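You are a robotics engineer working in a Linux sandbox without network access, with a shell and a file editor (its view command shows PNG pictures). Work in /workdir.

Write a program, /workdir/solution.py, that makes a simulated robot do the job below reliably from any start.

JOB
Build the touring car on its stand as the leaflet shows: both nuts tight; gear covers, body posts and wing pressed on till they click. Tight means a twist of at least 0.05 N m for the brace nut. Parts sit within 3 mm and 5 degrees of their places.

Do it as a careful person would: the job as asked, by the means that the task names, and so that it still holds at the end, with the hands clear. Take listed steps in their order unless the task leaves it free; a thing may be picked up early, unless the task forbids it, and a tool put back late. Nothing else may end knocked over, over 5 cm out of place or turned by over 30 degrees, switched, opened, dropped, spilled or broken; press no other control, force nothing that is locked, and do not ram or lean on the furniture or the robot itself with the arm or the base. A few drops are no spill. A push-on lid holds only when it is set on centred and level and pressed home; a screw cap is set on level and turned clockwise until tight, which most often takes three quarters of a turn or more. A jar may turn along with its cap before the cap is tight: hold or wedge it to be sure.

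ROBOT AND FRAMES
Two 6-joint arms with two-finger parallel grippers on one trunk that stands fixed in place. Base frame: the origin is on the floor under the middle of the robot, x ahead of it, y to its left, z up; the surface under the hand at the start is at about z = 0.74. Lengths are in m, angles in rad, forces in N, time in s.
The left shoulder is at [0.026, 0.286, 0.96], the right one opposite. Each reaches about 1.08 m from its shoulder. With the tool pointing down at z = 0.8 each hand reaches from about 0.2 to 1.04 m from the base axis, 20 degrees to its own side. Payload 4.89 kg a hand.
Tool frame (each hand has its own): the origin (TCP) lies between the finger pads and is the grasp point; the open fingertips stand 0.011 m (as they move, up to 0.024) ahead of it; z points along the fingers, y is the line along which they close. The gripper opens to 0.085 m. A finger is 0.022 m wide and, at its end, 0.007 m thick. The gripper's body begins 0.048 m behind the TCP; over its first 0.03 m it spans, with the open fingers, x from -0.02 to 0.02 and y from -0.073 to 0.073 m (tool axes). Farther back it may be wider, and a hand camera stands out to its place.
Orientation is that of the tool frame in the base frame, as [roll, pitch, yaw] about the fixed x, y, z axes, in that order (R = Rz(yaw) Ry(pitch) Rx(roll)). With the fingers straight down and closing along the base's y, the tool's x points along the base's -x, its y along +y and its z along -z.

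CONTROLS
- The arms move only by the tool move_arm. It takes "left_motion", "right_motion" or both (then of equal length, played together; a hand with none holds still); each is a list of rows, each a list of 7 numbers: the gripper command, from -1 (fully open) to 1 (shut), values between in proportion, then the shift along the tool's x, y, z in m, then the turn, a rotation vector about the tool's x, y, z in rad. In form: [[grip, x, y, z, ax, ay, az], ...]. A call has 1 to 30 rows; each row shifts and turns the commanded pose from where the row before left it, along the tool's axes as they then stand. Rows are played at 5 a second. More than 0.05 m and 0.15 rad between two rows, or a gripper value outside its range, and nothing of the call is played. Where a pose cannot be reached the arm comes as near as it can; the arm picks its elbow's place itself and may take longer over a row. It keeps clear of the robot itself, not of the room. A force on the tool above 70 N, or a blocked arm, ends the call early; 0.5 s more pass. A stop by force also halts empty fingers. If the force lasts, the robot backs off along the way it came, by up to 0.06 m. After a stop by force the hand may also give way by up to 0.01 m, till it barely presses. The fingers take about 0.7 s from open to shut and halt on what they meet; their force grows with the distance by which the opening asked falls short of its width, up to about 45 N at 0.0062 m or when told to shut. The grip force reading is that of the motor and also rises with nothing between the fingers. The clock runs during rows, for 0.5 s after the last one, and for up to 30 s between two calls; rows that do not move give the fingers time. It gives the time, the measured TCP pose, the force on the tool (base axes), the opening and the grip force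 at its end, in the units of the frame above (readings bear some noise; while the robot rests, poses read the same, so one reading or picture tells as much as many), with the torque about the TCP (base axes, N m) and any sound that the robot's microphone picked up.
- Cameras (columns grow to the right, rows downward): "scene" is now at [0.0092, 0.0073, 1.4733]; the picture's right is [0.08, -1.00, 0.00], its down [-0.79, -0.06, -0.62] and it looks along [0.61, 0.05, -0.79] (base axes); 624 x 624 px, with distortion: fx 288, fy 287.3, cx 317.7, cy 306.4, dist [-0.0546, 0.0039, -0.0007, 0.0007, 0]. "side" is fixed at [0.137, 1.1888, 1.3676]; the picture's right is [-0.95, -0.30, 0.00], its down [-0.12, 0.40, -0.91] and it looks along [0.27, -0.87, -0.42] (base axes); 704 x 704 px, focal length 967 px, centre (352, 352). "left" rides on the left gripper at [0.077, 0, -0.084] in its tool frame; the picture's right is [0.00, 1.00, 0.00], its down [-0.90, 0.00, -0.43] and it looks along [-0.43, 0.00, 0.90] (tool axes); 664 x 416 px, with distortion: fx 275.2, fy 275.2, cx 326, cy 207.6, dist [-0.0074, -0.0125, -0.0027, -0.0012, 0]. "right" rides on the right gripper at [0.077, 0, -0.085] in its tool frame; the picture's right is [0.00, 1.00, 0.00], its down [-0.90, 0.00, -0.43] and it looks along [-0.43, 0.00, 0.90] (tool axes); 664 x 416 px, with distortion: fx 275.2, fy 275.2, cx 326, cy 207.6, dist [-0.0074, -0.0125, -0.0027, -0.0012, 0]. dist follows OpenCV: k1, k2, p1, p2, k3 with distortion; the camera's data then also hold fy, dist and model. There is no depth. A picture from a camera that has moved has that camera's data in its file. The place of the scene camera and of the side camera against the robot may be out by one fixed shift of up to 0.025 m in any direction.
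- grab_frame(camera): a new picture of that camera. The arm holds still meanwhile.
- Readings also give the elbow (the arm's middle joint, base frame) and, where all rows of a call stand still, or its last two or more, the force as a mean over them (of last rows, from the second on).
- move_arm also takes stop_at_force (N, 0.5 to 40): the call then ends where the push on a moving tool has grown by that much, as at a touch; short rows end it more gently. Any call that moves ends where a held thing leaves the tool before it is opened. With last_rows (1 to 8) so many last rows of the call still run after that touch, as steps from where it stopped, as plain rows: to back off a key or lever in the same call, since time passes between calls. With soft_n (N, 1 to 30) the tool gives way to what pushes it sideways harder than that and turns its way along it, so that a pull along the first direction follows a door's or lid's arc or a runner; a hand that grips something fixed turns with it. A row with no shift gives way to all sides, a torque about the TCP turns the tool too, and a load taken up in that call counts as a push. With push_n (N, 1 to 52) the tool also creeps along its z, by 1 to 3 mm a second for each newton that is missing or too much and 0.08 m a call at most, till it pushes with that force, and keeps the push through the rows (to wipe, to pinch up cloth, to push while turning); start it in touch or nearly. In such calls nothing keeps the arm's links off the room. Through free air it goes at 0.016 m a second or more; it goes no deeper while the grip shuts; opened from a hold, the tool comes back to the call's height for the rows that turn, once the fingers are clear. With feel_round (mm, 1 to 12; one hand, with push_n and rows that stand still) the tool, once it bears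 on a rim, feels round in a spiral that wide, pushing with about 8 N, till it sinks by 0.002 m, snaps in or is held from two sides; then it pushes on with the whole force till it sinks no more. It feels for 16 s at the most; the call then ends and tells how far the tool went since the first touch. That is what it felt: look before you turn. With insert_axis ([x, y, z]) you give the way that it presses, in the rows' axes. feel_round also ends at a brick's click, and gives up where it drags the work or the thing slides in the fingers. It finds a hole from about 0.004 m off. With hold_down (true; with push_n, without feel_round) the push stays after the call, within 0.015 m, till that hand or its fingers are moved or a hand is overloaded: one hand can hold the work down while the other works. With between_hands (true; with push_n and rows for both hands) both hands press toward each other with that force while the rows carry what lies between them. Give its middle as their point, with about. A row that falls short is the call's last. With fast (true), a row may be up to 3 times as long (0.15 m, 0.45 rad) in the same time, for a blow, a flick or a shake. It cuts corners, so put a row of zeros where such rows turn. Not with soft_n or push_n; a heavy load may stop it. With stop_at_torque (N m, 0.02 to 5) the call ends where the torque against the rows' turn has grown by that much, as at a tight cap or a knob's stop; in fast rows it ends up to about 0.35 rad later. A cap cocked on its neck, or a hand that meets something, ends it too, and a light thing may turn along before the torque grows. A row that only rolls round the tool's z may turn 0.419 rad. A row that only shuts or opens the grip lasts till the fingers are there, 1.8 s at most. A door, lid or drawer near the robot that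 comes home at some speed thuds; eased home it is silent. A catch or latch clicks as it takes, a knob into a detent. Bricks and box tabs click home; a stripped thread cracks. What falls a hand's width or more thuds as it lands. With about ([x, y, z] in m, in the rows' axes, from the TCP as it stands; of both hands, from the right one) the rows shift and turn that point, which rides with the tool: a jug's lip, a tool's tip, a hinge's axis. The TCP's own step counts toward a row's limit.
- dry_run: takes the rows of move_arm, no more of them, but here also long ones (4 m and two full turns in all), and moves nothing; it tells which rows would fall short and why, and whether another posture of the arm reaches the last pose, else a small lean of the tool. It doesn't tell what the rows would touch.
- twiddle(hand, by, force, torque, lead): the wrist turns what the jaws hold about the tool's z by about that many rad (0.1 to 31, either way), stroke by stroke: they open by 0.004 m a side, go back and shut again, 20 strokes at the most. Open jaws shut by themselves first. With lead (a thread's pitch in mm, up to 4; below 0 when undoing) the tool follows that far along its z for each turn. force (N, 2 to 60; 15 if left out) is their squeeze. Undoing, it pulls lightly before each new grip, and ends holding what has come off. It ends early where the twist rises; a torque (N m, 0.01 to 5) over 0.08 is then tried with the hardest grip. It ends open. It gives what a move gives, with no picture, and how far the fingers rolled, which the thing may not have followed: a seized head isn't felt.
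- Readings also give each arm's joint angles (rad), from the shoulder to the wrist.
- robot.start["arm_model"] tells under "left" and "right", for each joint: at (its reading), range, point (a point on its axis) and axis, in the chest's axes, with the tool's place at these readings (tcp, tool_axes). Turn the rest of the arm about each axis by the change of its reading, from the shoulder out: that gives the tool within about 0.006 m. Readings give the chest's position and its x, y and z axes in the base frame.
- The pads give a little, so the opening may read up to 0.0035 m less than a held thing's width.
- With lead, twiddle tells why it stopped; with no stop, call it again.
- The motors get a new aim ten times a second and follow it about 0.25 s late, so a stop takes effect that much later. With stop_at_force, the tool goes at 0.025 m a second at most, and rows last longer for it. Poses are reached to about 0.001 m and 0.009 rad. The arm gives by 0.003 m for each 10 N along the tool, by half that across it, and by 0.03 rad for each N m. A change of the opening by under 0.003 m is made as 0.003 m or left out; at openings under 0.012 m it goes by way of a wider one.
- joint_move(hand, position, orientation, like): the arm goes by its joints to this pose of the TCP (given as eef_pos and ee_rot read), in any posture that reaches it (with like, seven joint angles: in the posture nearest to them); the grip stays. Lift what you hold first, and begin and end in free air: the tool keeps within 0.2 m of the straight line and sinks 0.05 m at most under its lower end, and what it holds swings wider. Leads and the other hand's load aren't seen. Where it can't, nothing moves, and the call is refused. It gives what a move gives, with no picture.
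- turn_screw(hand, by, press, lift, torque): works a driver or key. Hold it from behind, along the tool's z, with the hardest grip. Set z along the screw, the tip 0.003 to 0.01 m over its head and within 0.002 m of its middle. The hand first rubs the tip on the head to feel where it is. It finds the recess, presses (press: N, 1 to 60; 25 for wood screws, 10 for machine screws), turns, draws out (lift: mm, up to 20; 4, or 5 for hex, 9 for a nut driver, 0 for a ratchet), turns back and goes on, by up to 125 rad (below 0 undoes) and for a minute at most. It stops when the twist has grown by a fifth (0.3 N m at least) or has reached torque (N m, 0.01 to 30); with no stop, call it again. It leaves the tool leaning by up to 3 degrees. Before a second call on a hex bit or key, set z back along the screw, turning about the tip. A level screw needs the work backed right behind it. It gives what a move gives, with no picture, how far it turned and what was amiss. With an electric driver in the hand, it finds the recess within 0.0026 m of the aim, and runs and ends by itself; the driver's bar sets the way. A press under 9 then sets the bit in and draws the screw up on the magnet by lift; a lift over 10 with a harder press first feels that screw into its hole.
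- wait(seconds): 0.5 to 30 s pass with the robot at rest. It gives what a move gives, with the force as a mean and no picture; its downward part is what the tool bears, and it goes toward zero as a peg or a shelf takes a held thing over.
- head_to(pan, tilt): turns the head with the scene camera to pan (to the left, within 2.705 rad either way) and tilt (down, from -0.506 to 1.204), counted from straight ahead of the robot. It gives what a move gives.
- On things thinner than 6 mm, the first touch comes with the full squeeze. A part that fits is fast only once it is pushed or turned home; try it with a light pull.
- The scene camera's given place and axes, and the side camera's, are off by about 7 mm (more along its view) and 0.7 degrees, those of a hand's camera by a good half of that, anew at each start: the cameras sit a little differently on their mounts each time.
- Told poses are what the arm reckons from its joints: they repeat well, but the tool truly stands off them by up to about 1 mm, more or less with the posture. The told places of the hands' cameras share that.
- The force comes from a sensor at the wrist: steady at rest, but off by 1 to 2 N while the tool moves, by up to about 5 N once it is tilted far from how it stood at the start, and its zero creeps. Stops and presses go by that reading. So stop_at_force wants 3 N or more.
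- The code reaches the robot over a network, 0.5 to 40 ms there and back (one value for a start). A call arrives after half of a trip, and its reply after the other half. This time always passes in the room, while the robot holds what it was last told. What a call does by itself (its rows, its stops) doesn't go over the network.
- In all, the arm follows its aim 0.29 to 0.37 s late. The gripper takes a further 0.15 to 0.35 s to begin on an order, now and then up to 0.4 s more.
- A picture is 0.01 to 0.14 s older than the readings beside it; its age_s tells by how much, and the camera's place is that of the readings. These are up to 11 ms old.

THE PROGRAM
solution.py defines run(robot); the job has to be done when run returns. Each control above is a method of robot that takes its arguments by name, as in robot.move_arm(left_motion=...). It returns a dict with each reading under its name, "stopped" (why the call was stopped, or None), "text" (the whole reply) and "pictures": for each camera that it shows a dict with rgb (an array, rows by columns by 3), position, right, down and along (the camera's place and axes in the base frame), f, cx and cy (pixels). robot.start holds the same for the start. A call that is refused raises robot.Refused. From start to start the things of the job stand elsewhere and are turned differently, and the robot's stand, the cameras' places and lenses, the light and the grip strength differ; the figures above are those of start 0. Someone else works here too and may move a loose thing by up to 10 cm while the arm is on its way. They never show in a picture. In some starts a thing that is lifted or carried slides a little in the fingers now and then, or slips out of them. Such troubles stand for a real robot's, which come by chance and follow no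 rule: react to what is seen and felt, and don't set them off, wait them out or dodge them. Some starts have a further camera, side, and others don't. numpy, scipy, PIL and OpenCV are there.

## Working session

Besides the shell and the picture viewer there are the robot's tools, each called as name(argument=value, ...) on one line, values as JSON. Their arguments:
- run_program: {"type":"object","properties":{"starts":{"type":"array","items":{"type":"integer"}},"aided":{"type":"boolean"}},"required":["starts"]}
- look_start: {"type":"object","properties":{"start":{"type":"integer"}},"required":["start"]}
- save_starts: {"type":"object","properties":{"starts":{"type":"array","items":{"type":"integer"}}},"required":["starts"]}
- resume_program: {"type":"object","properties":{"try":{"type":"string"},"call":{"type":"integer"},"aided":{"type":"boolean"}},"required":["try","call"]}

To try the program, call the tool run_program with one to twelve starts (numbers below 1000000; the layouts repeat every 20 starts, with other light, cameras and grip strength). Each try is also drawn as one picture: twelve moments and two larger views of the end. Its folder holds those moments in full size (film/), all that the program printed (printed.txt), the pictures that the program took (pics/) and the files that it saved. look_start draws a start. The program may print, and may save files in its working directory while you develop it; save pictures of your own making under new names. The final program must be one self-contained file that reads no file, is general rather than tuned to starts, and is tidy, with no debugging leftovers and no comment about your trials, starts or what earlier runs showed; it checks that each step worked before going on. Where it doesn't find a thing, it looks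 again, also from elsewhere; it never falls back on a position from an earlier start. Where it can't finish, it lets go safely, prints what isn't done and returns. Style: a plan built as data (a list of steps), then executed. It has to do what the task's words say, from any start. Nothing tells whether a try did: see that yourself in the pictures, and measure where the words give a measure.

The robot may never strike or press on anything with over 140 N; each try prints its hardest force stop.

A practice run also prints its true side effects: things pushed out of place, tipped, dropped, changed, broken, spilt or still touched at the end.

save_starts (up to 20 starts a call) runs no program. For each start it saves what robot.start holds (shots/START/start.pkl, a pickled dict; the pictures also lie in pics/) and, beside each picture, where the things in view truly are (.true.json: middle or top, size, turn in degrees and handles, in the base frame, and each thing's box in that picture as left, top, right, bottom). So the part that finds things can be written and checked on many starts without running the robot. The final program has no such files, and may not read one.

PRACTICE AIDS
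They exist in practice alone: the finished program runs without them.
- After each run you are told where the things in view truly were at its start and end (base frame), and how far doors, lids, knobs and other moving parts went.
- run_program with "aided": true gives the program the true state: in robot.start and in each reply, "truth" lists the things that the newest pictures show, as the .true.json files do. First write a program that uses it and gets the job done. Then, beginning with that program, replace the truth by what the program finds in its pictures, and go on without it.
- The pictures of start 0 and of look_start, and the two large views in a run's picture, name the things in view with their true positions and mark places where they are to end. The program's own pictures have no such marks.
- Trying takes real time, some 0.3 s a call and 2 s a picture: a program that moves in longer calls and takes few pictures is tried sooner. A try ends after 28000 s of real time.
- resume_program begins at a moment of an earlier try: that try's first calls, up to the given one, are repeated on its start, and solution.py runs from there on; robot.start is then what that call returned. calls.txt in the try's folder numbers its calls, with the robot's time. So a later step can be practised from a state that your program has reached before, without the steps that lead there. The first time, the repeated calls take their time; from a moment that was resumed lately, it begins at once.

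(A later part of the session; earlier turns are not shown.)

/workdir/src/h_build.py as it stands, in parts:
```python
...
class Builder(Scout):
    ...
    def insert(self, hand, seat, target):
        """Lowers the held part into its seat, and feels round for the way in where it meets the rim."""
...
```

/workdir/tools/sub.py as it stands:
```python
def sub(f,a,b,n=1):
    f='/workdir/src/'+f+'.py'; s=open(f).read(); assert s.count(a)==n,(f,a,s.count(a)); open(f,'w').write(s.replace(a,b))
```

```bash
cd /workdir && python - <<'E'
import sys; sys.path.insert(0,'tools')
from sub import sub
sub('h_build', "touch[2] - end[2] > min(0.55 * rim, 5)", "touch[2] - end[2] > 0.55 * rim")
E
for k in 300 305 307 308 309 310 316; do echo == $k; sed -n '/TOPPLED/,$p' runs/020_start$k/notes.txt | grep -v "found\|calibrated\|chassis\|  car \| feel \|wing (152" | cut -c1-140 | head -22; done
```

```text
== 300
 202   464 TOPPLED 20
 210   478   located wing 0.74 ([220.2 -129.9 12.3] 49 85) (11.6 0.82)
 210   478   move right aside c2.9 w19+12/10 tip[0.4 0.0 6.0] lean 26/26 pull 0
 214   486     before grasp (([0.1 -0.4 0.0] 0.12 0.34 0.56) ([0.2 -0.4 0.0] 0.08 0.35 0.56))
 216   489     right (stopped in row 6 (right hand): the force on the tool changed by as much as was asked; the commanded pose now lies on t
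 216   489 !! Trying again: the fingers met something at the wing.
 223   500   located wing 0.74 ([220.4 -130.2 12.7] 49 85) (0.48 0.00)
 223   500   move right aside c2.9 w19+12/10 tip[0.4 0.0 6.0] lean 26/26 pull 0
 228   514     before grasp (([0.2 0.0 -0.0] 0.12 0.61 0.93) ([0.2 0.0 -0.0] 0.12 0.61 0.93))
 230   516     right (stopped in row 6 (right hand): the force on the tool changed by as much as was asked; the commanded pose now lies on t
 230   516 !! Trying again: the fingers met something at the wing.
 238   532   located wing 0.71 ([220.2 -129.9 12.2] 49 85) (0.59 0.00)
 238   532   move right aside c5.1 w19+12/10 tip[-4.1 0.0 -2.1] lean 4/4 pull 0
 242   542     before grasp (([0.4 -0.4 0.0] 0.07 0.48 0.58) ([0.4 -0.4 0.0] 0.07 0.48 0.58))
 244   545     right (stopped in row 4 (right hand): the force on the tool changed by as much as was asked; the commanded pose now lies on t
 244   545 !! Trying again: the fingers met something at the wing.
 251   556   located wing 0.74 ([220.2 -129.8 12.5] 49 85) (0.24 0.00)
 251   556   move right aside c5.1 w19+12/10 tip[-4.1 0.0 -2.1] lean 4/4 pull 0
 256   570     before grasp (([0.0 -0.4 -0.0] 0.06 0.58 0.91) ([0.0 -0.4 -0.0] 0.06 0.58 0.91))
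 258   572     right (stopped in row 4 (right hand): the force on the tool changed by as much as was asked; the commanded pose now lies on t
 258   572 !! Trying again: the fingers met something at the wing.
 266   585   located wing 0.73 ([220.4 -129.6 12.3] 49 85) (0.31 0.00)
== 305
 171   370 TOPPLED 20
 181   394   located wing 0.78 ([-190.6 -141.5 17.5] 0 45) (6.88 0.04)
 181   394   move right seat c3.1 w30+12/8 tip[4.8 22.0 20.0] lean 0/0 pull 0
 186   412     before grasp (([1.0 0.5 0.0] 0.02 0.54 0.93) ([1.4 0.9 0.0] 0.06 0.61 0.93))
 190   417     gripped 30.0 of 30.3 off [-0.4 -0.2 0.3] [-0.1 -0.0 -0.1] [0.5 0.0 0.1]
 193   420     load ([-0.2 -0.1 -0.0] -0.00) 0.53 172
 196   424     load ([-0.5 -0.1 -0.0] -0.01) 0.57 172
 198   428     down -2.58 off [-0.0 0.1 -0.1] [-0.2 -1.1] [0.6 0.4 0.6] 30.0
 207   442     seated (([0.9 0.4 -0.4] 1.54 0.07 0.33) ([3.9 4.5 6.3] 2.25 0.10 0.31) ([2.6 -3.0 -1.0] 4.72 0.13 0.35))
 207   442 !! Trying again: the wing is not in its seat.
 221   470   located wing 0.64 ([155.0 7.6 36.7] 46 4) (0.30 0.00)
 221   470   move right seat c4.5 w30+7/8 tip[4.8 30.6 25.5] lean 31/15 pull 26
 225   482     before grasp (([-0.1 0.1 -0.0] 0.07 0.62 0.85) ([-0.1 0.1 -0.0] 0.07 0.62 0.85))
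 228   487     gripped 30.0 of 30.3 off [0.1 -0.2 0.6] [-0.0 0.2 0.2] [-1.0 2.9 0.2]
 232   492     load ([-0.6 0.0 -0.0] -0.01) 0.64 210
 235   496     load ([-0.6 0.0 -0.0] -0.03) 0.61 209
 237   500     down -3.14 off [-0.1 0.2 0.2] [-1.3 0.4] [-0.8 -1.4 0.2] 30.0
 246   514     seated (([0.4 -0.8 0.3] 1.48 0.07 0.33) ([5.1 -4.0 -2.5] 1.06 0.10 0.37) ([5.5 5.8 5.4] 2.95 0.12 0.33))
 246   514 !! Trying again: the wing is not in its seat.
 260   543   located wing 0.66 ([156.3 -5.9 39.5] 48 -8) (0.47 0.01)
 260   543   move right aside c13.7 w30+12/10 tip[4.8 44.4 33.0] lean 12/45 pull 26
 264   555     before grasp (([0.4 -0.3 -0.0] 0.16 0.42 0.83) ([0.4 -0.3 -0.0] 0.16 0.42 0.83))
== 307
 271   530 TOPPLED 30
 274   538     left (heard: thud) [0.8 -0.3 -0.1]
 280   549   located wing 0.62 ([-224.8 -155.2 9.3] 25 92) (23.1 3.10)
 286   562   located wing 0.75 ([-224.8 -153.5 13.3] 49 -87) (4.38 3.14)
 286   562   move right aside c5.0 w19+12/10 tip[-1.3 0.0 -4.9] lean 4/4 pull 0
 291   580     before grasp (([1.2 -1.2 -0.0] 0.82 0.47 0.93) ([1.2 -1.2 -0.0] 0.83 0.47 0.93))
 294   585     gripped 18.7 of 18.8 off [0.1 -0.2 0.3] [-0.2 -0.1 0.1] [-1.0 0.2 0.3]
 297   588     load ([0.6 0.2 -0.0] 0.00) 0.57 321
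 300   599     load ([0.9 0.1 0.0] -0.00) 0.43 321
 305   607     laid ([349.2 40.2 14.1] 50 0)
 311   618   located wing 0.74 ([348.5 40.9 13.1] 49 0) (1.21 0.00)
 311   618   move right seat c3.9 w30+12/8 tip[4.8 0.0 25.5] lean 49/0 pull 0
 315   629     before grasp (([-0.1 -0.1 -0.0] 0.41 0.53 0.93) ([-0.1 -0.0 -0.0] 0.42 0.53 0.93))
 319   635     gripped 22.7 of 30.3 off [0.2 1.0 0.1] [0.1 -0.2 -0.1] [0.7 -0.1 2.4]
 320   637 !! Trying again: the fingers did not close well on the wing.
 327   651   located wing 0.75 ([347.1 40.7 13.3] 49 1) (1.39 0.01)
 327   651   move right seat c5.8 w30+12/8 tip[4.8 -22.0 25.5] lean 49/0 pull 0
 332   662     before grasp (([-0.4 -0.2 -0.0] 0.31 0.58 0.94) ([-0.4 -0.2 -0.0] 0.31 0.58 0.94))
 336   668     gripped 22.0 of 30.3 off [0.0 0.5 0.2] [0.0 0.0 -0.0] [0.5 0.4 1.5]
 337   669 !! Trying again: the fingers did not close well on the wing.
 344   684   located wing 0.76 ([345.7 40.3 13.1] 49 -4) (1.51 0.08)
 344   684   move right seat c5.8 w30+12/8 tip[4.8 22.0 25.5] lean 49/0 pull 0
== 308
 275   670 TOPPLED 20
 281   680   located wing 0.76 ([222.4 -128.9 13.6] 54 88) (11.3 0.90)
 281   680   move right aside c2.9 w19+12/10 tip[0.4 0.0 6.0] lean 21/26 pull 0
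 285   689     before grasp (([0.3 -0.4 0.0] 0.45 0.34 0.61) ([0.3 -0.4 0.0] 0.38 0.33 0.61))
 289   695     gripped 18.9 of 18.8 off [0.1 -0.2 0.2] [-0.0 0.2 -0.1] [-0.3 0.1 1.1]
 292   697     load ([-0.5 -0.0 -0.0] 0.01) 0.35 108
 295   706     load ([-0.2 -0.1 -0.0] -0.00) 0.32 109
 300   714     laid ([349.6 10.1 13.8] 49 0)
 308   728   located wing 0.75 ([347.7 10.6 12.2] 49 0) (1.92 0.00)
 308   728   move right seat c3.9 w30+12/8 tip[4.8 0.0 25.5] lean 49/0 pull 0
 312   741     before grasp (([0.4 0.0 -0.0] 0.04 0.62 0.94) ([0.4 0.0 -0.0] 0.05 0.62 0.94))
 316   746     gripped 22.4 of 30.3 off [0.2 0.6 -0.3] [-0.1 -0.0 -0.3] [-0.2 -1.5 0.2]
 317   748 !! Trying again: the fingers did not close well on the wing.
 324   764   located wing 0.74 ([345.2 10.4 12.7] 49 -1) (2.62 0.01)
 324   764   move right seat c5.0 w30+12/8 tip[4.8 0.0 26.5] lean 49/0 pull 0
 329   778     before grasp (([-0.2 -0.2 0.0] 0.10 0.53 0.90) ([-0.3 -0.2 0.0] 0.09 0.53 0.90))
 333   784     gripped 22.7 of 30.3 off [-0.0 0.2 -0.1] [0.1 -0.1 -0.0] [0.0 -1.4 -0.8]
 334   786 !! Trying again: the fingers did not close well on the wing.
 342   798   located wing 0.75 ([343.5 10.5 12.3] 50 -1) (1.69 0.01)
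 342   798   move right seat c5.0 w30+12/8 tip[4.8 0.0 26.5] lean 50/0 pull 0
 347   812     before grasp (([0.2 0.0 -0.0] 0.02 0.56 0.94) ([0.2 0.0 -0.0] 0.01 0.56 0.94))
 349   817     gripped 22.7 of 30.3 off [-0.3 0.0 -0.1] [-0.0 -0.0 -0.2] [0.3 -1.5 -0.7]
== 309
 245   547 TOPPLED 20
 255   568   located wing 0.62 ([-223.1 -160.5 10.5] 15 92) (27.8 3.11)
 261   580   located wing 0.77 ([-222.7 -156.4 12.5] 49 -88) (4.60 3.14)
 261   580   move right aside c5.1 w19+12/10 tip[-4.1 0.0 -2.1] lean 4/4 pull 0
 267   598     before grasp (([-0.7 0.6 0.0] 0.05 0.55 0.94) ([-0.7 0.6 0.0] 0.05 0.55 0.94))
 271   604     gripped 18.9 of 18.8 off [0.1 -0.3 0.8] [-0.1 -0.2 -0.2] [0.0 0.1 -0.5]
 274   607     load ([-0.1 0.0 -0.0] -0.00) 0.59 328
 277   617     load ([-0.2 0.3 0.0] -0.00) 0.46 328
 282   626     laid ([348.9 40.3 13.7] 49 0)
 288   636   located wing 0.75 ([348.3 40.5 12.4] 49 0) (0.64 0.01)
 288   636   move right seat c3.9 w30+12/8 tip[4.8 0.0 25.5] lean 49/0 pull 0
 292   648     before grasp (([-0.1 -0.5 -0.0] 0.31 0.61 0.94) ([-0.1 -0.5 -0.0] 0.30 0.61 0.94))
 296   655     gripped 29.9 of 30.3 off [0.6 -0.1 -0.4] [0.1 -0.1 -0.2] [-0.2 -1.6 2.2]
 299   657     load ([-0.1 0.1 0.0] 0.01) 0.65 147
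 302   663     load ([-0.0 0.2 0.0] 0.00) 0.60 145
 304   667     down -0.44 off [-0.1 0.4 0.1] [0.7 -0.2] [-0.2 0.3 0.8] 29.9
 312   680     seated (([-0.6 0.1 -0.3] 0.46 0.58 0.93) ([-0.6 0.1 -0.3] 0.38 0.58 0.93))
 312   680 WING DONE
 312   680 cpu 75.4 real 1208.4
== 310
 238   498 TOPPLED 20
 247   517   located wing 0.71 ([-223.7 -142.2 18.3] 0 -90) (8.41 0.04)
 247   517   move right seat c3.1 w30+12/8 tip[4.8 22.0 20.0] lean 0/0 pull 0
 253   538     before grasp (([-0.7 -0.7 -0.0] 0.01 0.58 0.93) ([-0.7 -0.7 -0.0] 0.01 0.58 0.93))
 256   543     gripped 30.0 of 30.3 off [0.3 0.2 -0.1] [0.2 -0.1 0.2] [0.6 -1.2 1.2]
 259   545     load ([-0.3 0.0 0.0] -0.00) 0.63 191
 262   553     load ([-0.1 0.2 0.0] 0.01) 0.50 189
 264   557     down -0.92 off [-0.1 0.2 -0.2] [0.7 -0.1] [0.8 -1.7 3.4] 30.0
 273   571     seated (([-0.1 -0.2 -0.4] 2.95 0.59 0.94) ([-0.1 -0.2 -0.4] 2.96 0.59 0.94) ([-0.1 -0.2 -0.4] 2.94 0.59 0.94))
 273   571 WING DONE
 273   571 cpu 69.6 real 969.6
== 316
 234   540 TOPPLED 20
 241   553   located axle 0.60 ([267.2 48.8 30.1] 5 88) (0.58 0.01)
 241   553   move right aside c3.9 w6+12/10 tip[0.0 -31.0 -8.0] lean 0/0 pull 0
 246   564     before grasp (([-0.5 -0.7 -0.0] 0.12 0.35 0.71) ([-0.5 -0.7 -0.0] 0.12 0.35 0.71))
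 249   570     gripped 5.60 of 6 off [0.3 -0.3 0.1] [-0.2 0.1 0.2] [-0.0 0.2 1.4]
 252   572     load ([-0.2 0.1 0.0] 0.03) 0.32 584
 255   580     load ([-0.2 -0.0 0.0] 0.01) 0.32 587
 260   588     laid ([-14.0 -180.9 30.7] 0 90)
 268   604   located wing 0.78 ([243.8 -139.4 23.1] 27 -96) (9.42 0.48)
 268   604   move right seat c3.1 w30+12/8 tip[4.8 22.0 20.0] lean 27/0 pull 0
 272   615     before grasp (([-0.1 0.0 0.0] 0.06 0.69 0.94) ([-0.1 0.0 0.0] 0.06 0.69 0.94))
 276   621     gripped 30.0 of 30.3 off [0.0 0.3 0.4] [0.0 0.1 0.2] [3.9 -1.3 0.7]
 279   624     load ([0.1 -0.0 -0.0] -0.03) 0.68 190
 282   630     load ([0.2 0.2 0.0] 0.01) 0.47 192
 284   634     down 1.54 off [-0.1 0.2 -0.3] [-0.0 -0.9] [-0.1 -1.6 0.8] 30.0
 285   640     felt -13.2 off [-1.3 1.7 -0.5] [5.3 -0.8] 30.0
 287   642     load ([0.4 0.1 0.0] -0.00) 0.64 191
 289   647     down -1.40 off [-0.1 0.2 0.0] [0.6 0.0] [0.1 -0.6 1.8] 30.0
 298   661     seated (([-0.4 0.0 -0.4] 1.47 0.61 0.93) ([-0.4 0.0 -0.4] 1.46 0.61 0.93) ([-0.5 1.9 -0.3] 1.03 0.46 0.92))
 298   661 WING DONE
 298   661 cpu 67.8 real 1209.8
```

```bash
cd /workdir && wc -l src/* && cat src/h_build.py
```

```text
   260 src/a_geom.py
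   136 src/b_shapes.py
    99 src/c_kinds.py
   206 src/c_view.py
   216 src/d_hand.py
   293 src/e_find.py
   261 src/f_grasp.py
   197 src/g_scout.py
   327 src/h_build.py
    62 src/x_debug.py
    42 src/z_plan.py
  2099 total
# ---------------------------------------------------------------------------
# Building
# ---------------------------------------------------------------------------

ATTEMPTS = 12
SEARCH_WIDTHS = (3, 4, 5)
NUT_TORQUE = 0.1  # N m
NUT_TURN = 25  # a nut can't be tight before it has turned this far
PRESS_FORCE = 45


@dataclass(eq=False)
class Seat:
    """Where a part belongs in the car's frame. It begins to engage at the entry height over that place, and
    rests proud of it until it is screwed or pressed home. push is the force with which it may feel for its way.
    dodge is a level offset at which the part has to come down to the entry height."""
    name: str
    at: tuple
    entry: float
    proud: float = 0
    push: float = 8
    screwed: bool = False
    dodge: tuple = (0, 0)

    def __post_init__(self):
        self.kind = KINDS[self.name]
        self.poses = equivalents(self.kind, pose_of(self.at))
        over = (self.entry + 5) * Z
        self.way = [over] + [over + (*self.dodge, rise) for rise in (0, 25)] * any(self.dodge)

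    def has_taken(self, touch, end):
        """Whether a part has gone in that first touched at one offset from its rest here and ended at the other.
        There is leeway, as it may have slid in the fingers."""
        rim = self.entry - self.proud
        sunk = end[2] < min(rim - 1.2, 5.7) or touch[2] - end[2] > 0.55 * rim
        return sunk and end[2] > -4.5 and math.hypot(*end[:2]) < 5.5


@dataclass(eq=False)
class Step:
    """The seats that one step of the leaflet fills. Parts that click home are then pressed with both hands at
    once, so that the chassis doesn't tip: each spot is a place on its centre line (x, z) and the slope there."""
    title: str
    seats: list
    spots: tuple = ()


class Builder(Scout):
    """Takes the parts and fits them to the car."""

    def __init__(self, robot):
        super().__init__(robot)
        self.filled, self.clicks = {}, 0

    def refit_car(self, views):
        """Follows the chassis, which lies loose on its stand."""
        bench, hand = self.bench, views[0].hand
        others = bench.things()[2:] + hand.held(hand.pose)
        car, agreement = fit(CHASSIS, bench.car, views, (3, 3, 1, 0.005, 0.005, 0.02), others, reaches=(7, 5, 3, 2, 1.5, 1.5))
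        note('    car', offset(bench.car, car)[:3], offset(bench.car, car)[3:] / DEG, agreement.mean(), len(agreement))  #dbg
        if agreement.sum() > 40:
            bench.car = car

    def refit_load(self, view):
        """Measures how far along the pads the part sits."""
        load, tool = view.hand.load, view.hand.pose
        shape, taken, things = load.part.kind.shape, tool @ load.taken, self.bench.things()
        if load.part.kind.soft:
            shape = squashed(shape, inverse(load.taken), (view.hand.opening + 0.7) / load.grasp.width)
            pose, agreement = fit(shape, taken, [view], (0.5, 1.2, 0.02, 1e-3, 1e-3, 0.04), things, tool[:3, :3], (8, 6, 4, 3, 2, 1.5))
        else:
            pose, agreement = fit(shape, taken, [view], (0.5, 0.1, 0.02, 1e-3, 1e-3, 1e-3), things, tool[:3, :3])
        note('    load', slid(load.part.kind, tool, taken, pose), agreement.mean(), len(agreement))  #dbg
        keep('load ' + load.part.kind.name, [view], [(load.part.kind.shape, pose), (load.part.kind.shape, taken), (CHASSIS, self.bench.car)])  #dbg
        load.pose = inverse(tool) @ pose

    def confirm(self, view, part, expected, fussy):
        """The pose of a part after a last look from just above it."""
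        kind, things = part.kind, self.bench.things(but=part)
        likeness = Likeness(kind.shape, kind.key, [view], things, moved(expected, kind.shape.middle))
        fits = [fit(kind.shape, start, [view], (2, 2, 0.01, 1e-4, 1e-4, 0.05), things, reaches=(6, 4, 3, 2, 1.5))
                for start in (expected, likeness.climb(expected, (8, 4, 2), (0, 1, 5))[1])]
        pose, agreement = max(fits, key=lambda pair: likeness(pair[0]) + pair[1].mean() + 0.15 * (pair is fits[0]))
        note('    before grasp', [(moved(p, kind.shape.middle) - moved(expected, kind.shape.middle), misfit(kind, p, expected)[1] / DEG, w.mean(), likeness(p)) for p, w in fits])  #dbg
        keep('grasp ' + kind.name, [view], [(kind.shape, pose), (kind.shape, expected)])  #dbg
        if likeness(pose) + 2 * agreement.mean() < (1.0 if fussy else 0.6) or misfit(kind, pose, expected)[0] > 3:
            raise Trouble(f'the {kind.name} is no longer where it was')
        return pose

    def take(self, part, move, fussy):
        """Grasps the part and lifts it."""
        hand, grasp, name = move.hand, move.grasp, part.kind.name
        self.travel(hand, backed(move.pose @ grasp.tool), move.opening)
        pose = self.confirm(hand.look(), part, move.pose, fussy)
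        tool = pose @ grasp.tool
        hand.settle(backed(tool))
        stopped = hand.creep(hand.corrected(tool), 5, step=4)
        if stopped and np.linalg.norm(hand.pose[:3, 3] - tool[:3, 3]) > 2.5:
            raise Trouble(f'the fingers met something at the {name}', tool)
        hand.settle(tool)
        error = offset(hand.pose, tool)
        hand.grip(grasp.width - 8)
        note('    gripped', hand.opening, 'of', grasp.width, 'off', error[:3], error[3:] / DEG, hand.force)  #dbg
        if not hand.asked + 1.5 < hand.opening < grasp.width + 2:
            hand.grip(move.opening)
            raise Trouble(f'the fingers did not close well on the {name}', tool)
        taken = nudged(np.eye(4), error * [1, 0, 1, 0, 1, 0]) @ inverse(grasp.tool)
        hand.load, part.pose = Load(part, grasp, taken, taken), None
        for way in [move.pull] * bool(move.pull.any()) + [12 * Z]:
            hand.creep(shifted(hand.aim, way), 12, step=4)
        self.rise(hand)
        self.refit_load(hand.look())

    def let_go(self, hand, opening):
        """Opens the fingers and draws them back; gives the pose in which the part was left."""
        pose, hand.load = hand.pose @ hand.load.pose, None
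        hand.grip(opening)
        hand.creep(backed(hand.aim), 8, still=1)
        return pose

    def lay_down(self, hand, target, opening):
        part = hand.load.part
        self.travel(hand, shifted(target, 15 * Z) @ inverse(hand.load.pose))
        self.refit_load(hand.look())
        tool = target @ inverse(hand.load.pose)
        if hand.creep(shifted(tool, 5 * Z), 6, step=3) or hand.creep(shifted(hand.corrected(tool), -1.5 * Z), 3, step=1):
            hand.follow([shifted(hand.aim, 0.7 * Z)])
        pose = self.let_go(hand, opening)
        note('    laid', where(self.bench, part.kind, pose))  #dbg
        part.pose = shifted(pose, (self.bench.level(pose[:3, 3]) - lowest([(part.kind.shape, pose)])) * Z)

    def insert(self, hand, seat, target):
        """Lowers the held part into its seat, and feels round for the way in where it meets the rim."""
        bench, load = self.bench, hand.load

        def tool(way):
            return bench.car @ shifted(target, way) @ inverse(load.pose)

        def away():
            return (inverse(bench.car) @ hand.pose @ load.pose)[:3, 3] - seat.at - seat.proud * Z

        self.travel(hand, tool(seat.way[-1] + 2 * Z))
        for way in seat.way[-2::-1]:
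            hand.creep(tool(way), 5, step=3)
        for reach in SEARCH_WIDTHS:
            view = hand.look()
            self.refit_car([view])
            self.refit_load(view)
            hand.settle(tool(seat.way[0]))
            top = hand.aim
            hand.creep(shifted(hand.corrected(tool(seat.proud * Z)), -3 * Z), 3, step=1.5)
            note('    down', away()[2], 'off', offset(tool(np.zeros(3)), hand.pose)[3:] / DEG, away()[:2], hand.force, hand.opening)  #dbg
            if (touch := away())[2] > 0.8:
                hand.feel(reach, seat.push)
                note('    felt', away()[2], 'off', offset(tool(np.zeros(3)), hand.pose)[3:] / DEG, away()[:2], hand.opening)  #dbg
            if seat.has_taken(touch, away()):
                return
            hand.creep(shifted(hand.aim, (top[2, 3] - hand.aim[2, 3] + 1) * Z), 10, step=3, still=1)
        raise Trouble(f'the {seat.name} does not go into its seat', tool(np.zeros(3)))

    def screw(self, hand, seat):
        """Turns the nut down its stud, centring the fingers on it anew for each series of strokes.
        Tells whether it got tight."""
        opening, turned, hand.load = hand.load.grasp.width + 8, 0, None
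        for _ in range(7):
            hand.grip(opening)
            self.refit_car([hand.look()])
            height = 5.5 + seat.proud * max(0, 1 - turned / 40) + tip_reach(opening)
            upright = swing(hand.aim[:3, 2], -self.bench.car[:3, 2]) @ hand.aim[:3, :3]
            goal = pose_of(moved(self.bench.car, seat.at) + height * Z, upright)
            note('    centre', goal[:3, 3] - hand.pose[:3, 3])  #dbg
            hand.settle(goal)
            rolled, tight = hand.twiddle(31, NUT_TORQUE)
            turned += rolled
            note('    twiddle', rolled, tight, hand.text.split('strokes')[-1].split())  #dbg
            if tight and turned > NUT_TURN:
                break
        hand.grip(opening)
        hand.creep(backed(hand.aim), 8, still=1)
        return tight and turned > NUT_TURN

    def inspect(self, hand, part, seated, views):
        """Measures a part that should have the seated pose in the car's frame, by these views and two more.
        Gives its true pose in that frame, or None if it doesn't show."""
        kind, bench = part.kind, self.bench
        views = views + self.close_views(kind.shape, bench.car @ seated, bench.things(but=part), hand)
        self.refit_car(views)
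        due, things = bench.car @ seated, bench.things(but=part)
        likeness = Likeness(kind.shape, kind.key, views, things, moved(due, kind.shape.middle))
        starts = [due] + sweep(kind.shape, [shifted(due, 3 * Z)], grid((5, 1), (5, 1), (5, 1)), views, things, 2)
        fits = [fit(kind.shape, start, views, (2, 2, 2, 0.04, 0.04, 0.04), things) for start in starts]
        pose, agreement = max(fits, key=lambda pair: likeness(pair[0]) + 2 * pair[1].mean() + 0.15 * (pair is fits[0]))
        note('    seated', [(moved(inverse(bench.car) @ p, kind.shape.middle) - moved(seated, kind.shape.middle), misfit(kind, p, due)[1] / DEG, w.mean(), likeness(p)) for p, w in fits])  #dbg
        keep('seat ' + kind.name, views, [(kind.shape, pose), (kind.shape, due), (CHASSIS, bench.car)])  #dbg
        return inverse(bench.car) @ pose if likeness(pose) + 2 * agreement.mean() > 0.75 else None

    def check_seat(self, hand, part, seat, seated):
        """Looks whether the part has stayed in its seat."""
        pose = self.inspect(hand, part, seated, [hand.look()])
        distance, angle = (math.inf, 0) if pose is None else misfit(part.kind, pose, seated)
        if distance > (5 if seat.screwed else 1.7 if seat.proud else 2.4) or angle > 4 * DEG + 1.5 / part.kind.shape.radius:
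            self.loosen(part, pose, seat)
            raise Trouble(f'the {seat.name} is not in its seat')

    def loosen(self, part, pose, seat):
        """Counts the part as lying loose near the seat, at that pose in the car's frame if it is known."""
        part.pose, part.fitted = None if pose is None else self.bench.car @ pose, False
        part.last_seen = moved(self.bench.car, seat.at)

    def recover(self, hand):
        """Frees the hand after a failure: what it holds goes onto a free place, or else onto what is under it."""
        if hand.load:
            load, bench = hand.load, self.bench
            kind, things = load.part.kind, bench.obstacles()
            hand.creep(shifted(hand.aim, 20 * Z), 10, step=3)
            for up in sorted(kind.ups, key=lambda up: kind.apart(up, (hand.pose @ load.pose)[2, :3])):
                for _, target, opening in restings(bench, things, free_poses(bench, kind, up, things), hand, kind, load.grasp):
                    return self.lay_down(hand, target, opening)
            hand.creep(shifted(hand.aim, (bench.mat[2, 3] - hand.aim[2, 3]) * Z), 3, step=2)
            load.part.pose = self.let_go(hand, load.grasp.width + 6)
        self.rise(hand)

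    def next_part(self, seat):
        """A loose part that lies where the seated one is to be, or else the nearest that fits the seat."""
        bench, place = self.bench, moved(self.bench.car, seat.at)
        seated, chassis = [(seat.kind.shape, bench.car @ seat.poses[0])], [(CHASSIS, bench.car)]
        loose = [part for part in bench.parts if not part.fitted]
        for part in loose:
            if part.pose is not None and part.kind is not seat.kind:
                if gap(part.kind.shape, part.pose, seated, 20) < gap(part.kind.shape, part.pose, chassis, 23) - 3:
                    return part
        spots = {part: part.last_seen if part.pose is None else part.pose[:3, 3] for part in loose if part.kind is seat.kind}
        return min(spots, key=lambda part: math.inf if spots[part] is None else np.linalg.norm(spots[part] - place))

    def fill(self, seat, fussy):
        """Makes one move toward filling the seat."""
        part = self.next_part(seat)
        self.locate(part)
        planner, fits = Planner(self.bench, self.hands, part), part.kind is seat.kind
        move = fits and planner.to_seat(seat, fussy) or planner.aside() or fits and planner.to_seat(seat, False)
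        if not move:
            raise Trouble(f'the fingers can not get at the {part.kind.name}')
        note('  move', describe(move))  #dbg
        hand = move.hand
        self.take(part, move, fussy)
        if move.aside:
            return self.lay_down(hand, move.target, move.release)
        self.insert(hand, seat, move.target)
        seated = shifted(move.target, seat.proud * Z)
        self.loosen(part, seated, seat)
        if not seat.screwed:
            self.let_go(hand, move.release)
            self.check_seat(hand, part, seat, seated)
        elif not self.screw(hand, seat):
            self.check_seat(hand, part, seat, seated)
            raise Lost('the nut does not get tight')
        part.pose, part.fitted, self.filled[seat] = move.target, True, part

    def push_together(self, aims):
        rows = {f'{hand.side}_motion': hand.rows([aim] * 3) for hand, aim in zip(self.hands, aims)}
        reply = self.hands[0].robot.move_arm(**rows)
        for hand in self.hands:
            hand.read(reply)
            hand.aim = hand.pose if reply['stopped'] else hand.aim
        self.clicks += reply['text'].count('snap')
        note('    press', [(hand.pose[:3, 3], hand.force) for hand in self.hands], heard(reply))  #dbg

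    def press(self, step):
        """Presses the step's parts home, ever harder till each has clicked."""
        bench, tools = self.bench, {}
        for hand, (x, z, slope) in zip(self.hands, sorted(step.spots, key=lambda spot: -spot[0] * bench.car[1, 0])):
            facing = DOWN @ turn(Z, math.pi * (x > 0))
            tools[hand] = bench.car @ pose_of((x, 0, z), turn(Y, -slope * DEG) @ facing) @ pose_of(-tip_reach(0) * Z)
        for number, hand in enumerate(sorted(self.hands, key=lambda hand: hand.sign * hand.aim[1, 3])):
            self.travel(hand, shifted(tools[hand], 8 * Z), 0, alone=number == 0)
        idle = [hand.force for hand in self.hands]
        for hand in self.hands:
            hand.creep(shifted(hand.aim, -12 * Z), 3, step=1.5)
            note('    touch', hand.side, hand.pose[:3, 3] - tools[hand][:3, 3], hand.force)  #dbg
        rest = [hand.aim for hand in self.hands]
        for _ in range(14):
            pushes = [hand.force - zero for hand, zero in zip(self.hands, idle)]
            if self.clicks < len(step.seats) and max(push[2] for push in pushes) < PRESS_FORCE:
                self.push_together([shifted(hand.aim, push * [0.15, 0.15, 0] - 2.5 * Z) for hand, push in zip(self.hands, pushes)])
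        self.push_together(rest)
        self.push_together([shifted(aim, 25 * Z) for aim in rest])
        for hand in self.hands:
            self.park(hand)
        if self.clicks < len(step.seats):
            self.check_home(step)

    def check_home(self, step):
        """Looks which of the step's parts stands proud, if any; its seat then counts as empty again."""
        poses = {seat: self.inspect(None, self.filled[seat], self.filled[seat].pose, []) for seat in step.seats}
        heights = {seat: math.inf if pose is None else pose[2, 3] - seat.at[2] for seat, pose in poses.items()}
        seat = max(heights, key=heights.get)
        if heights[seat] > 1:
            self.loosen(self.filled.pop(seat), poses[seat], seat)
            raise Trouble(f'the {seat.name} has not clicked home')

    def carry_out(self, step):
        """Does a step of the plan; after a failure it frees the hands and tries again."""
        tries, failed, self.clicks = collections.Counter(), False, 0
        while (seat := next((seat for seat in step.seats if seat not in self.filled), None)) or step.spots:
            tries[seat] += 1
            if tries[seat] > ATTEMPTS:
                raise Lost('it has failed too often')
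            try:
                for hand in self.hands if failed else ():
                    self.recover(hand)
                failed = False
                if not seat:
                    return self.press(step)
                note(seat.name, seat.at)  #dbg
                self.fill(seat, fussy=tries[seat] <= 4)
            except Lost:
                raise
            except Trouble as trouble:
                print(f'Trying again: {trouble}.')
                self.bench.mishaps += [trouble.tool] * (trouble.tool is not None)
                failed = True

    def leave(self):
        """Lays down what is still held and takes the hands clear."""
        for hand in self.hands if self.bench else ():
            self.recover(hand)
            self.park(hand)
```

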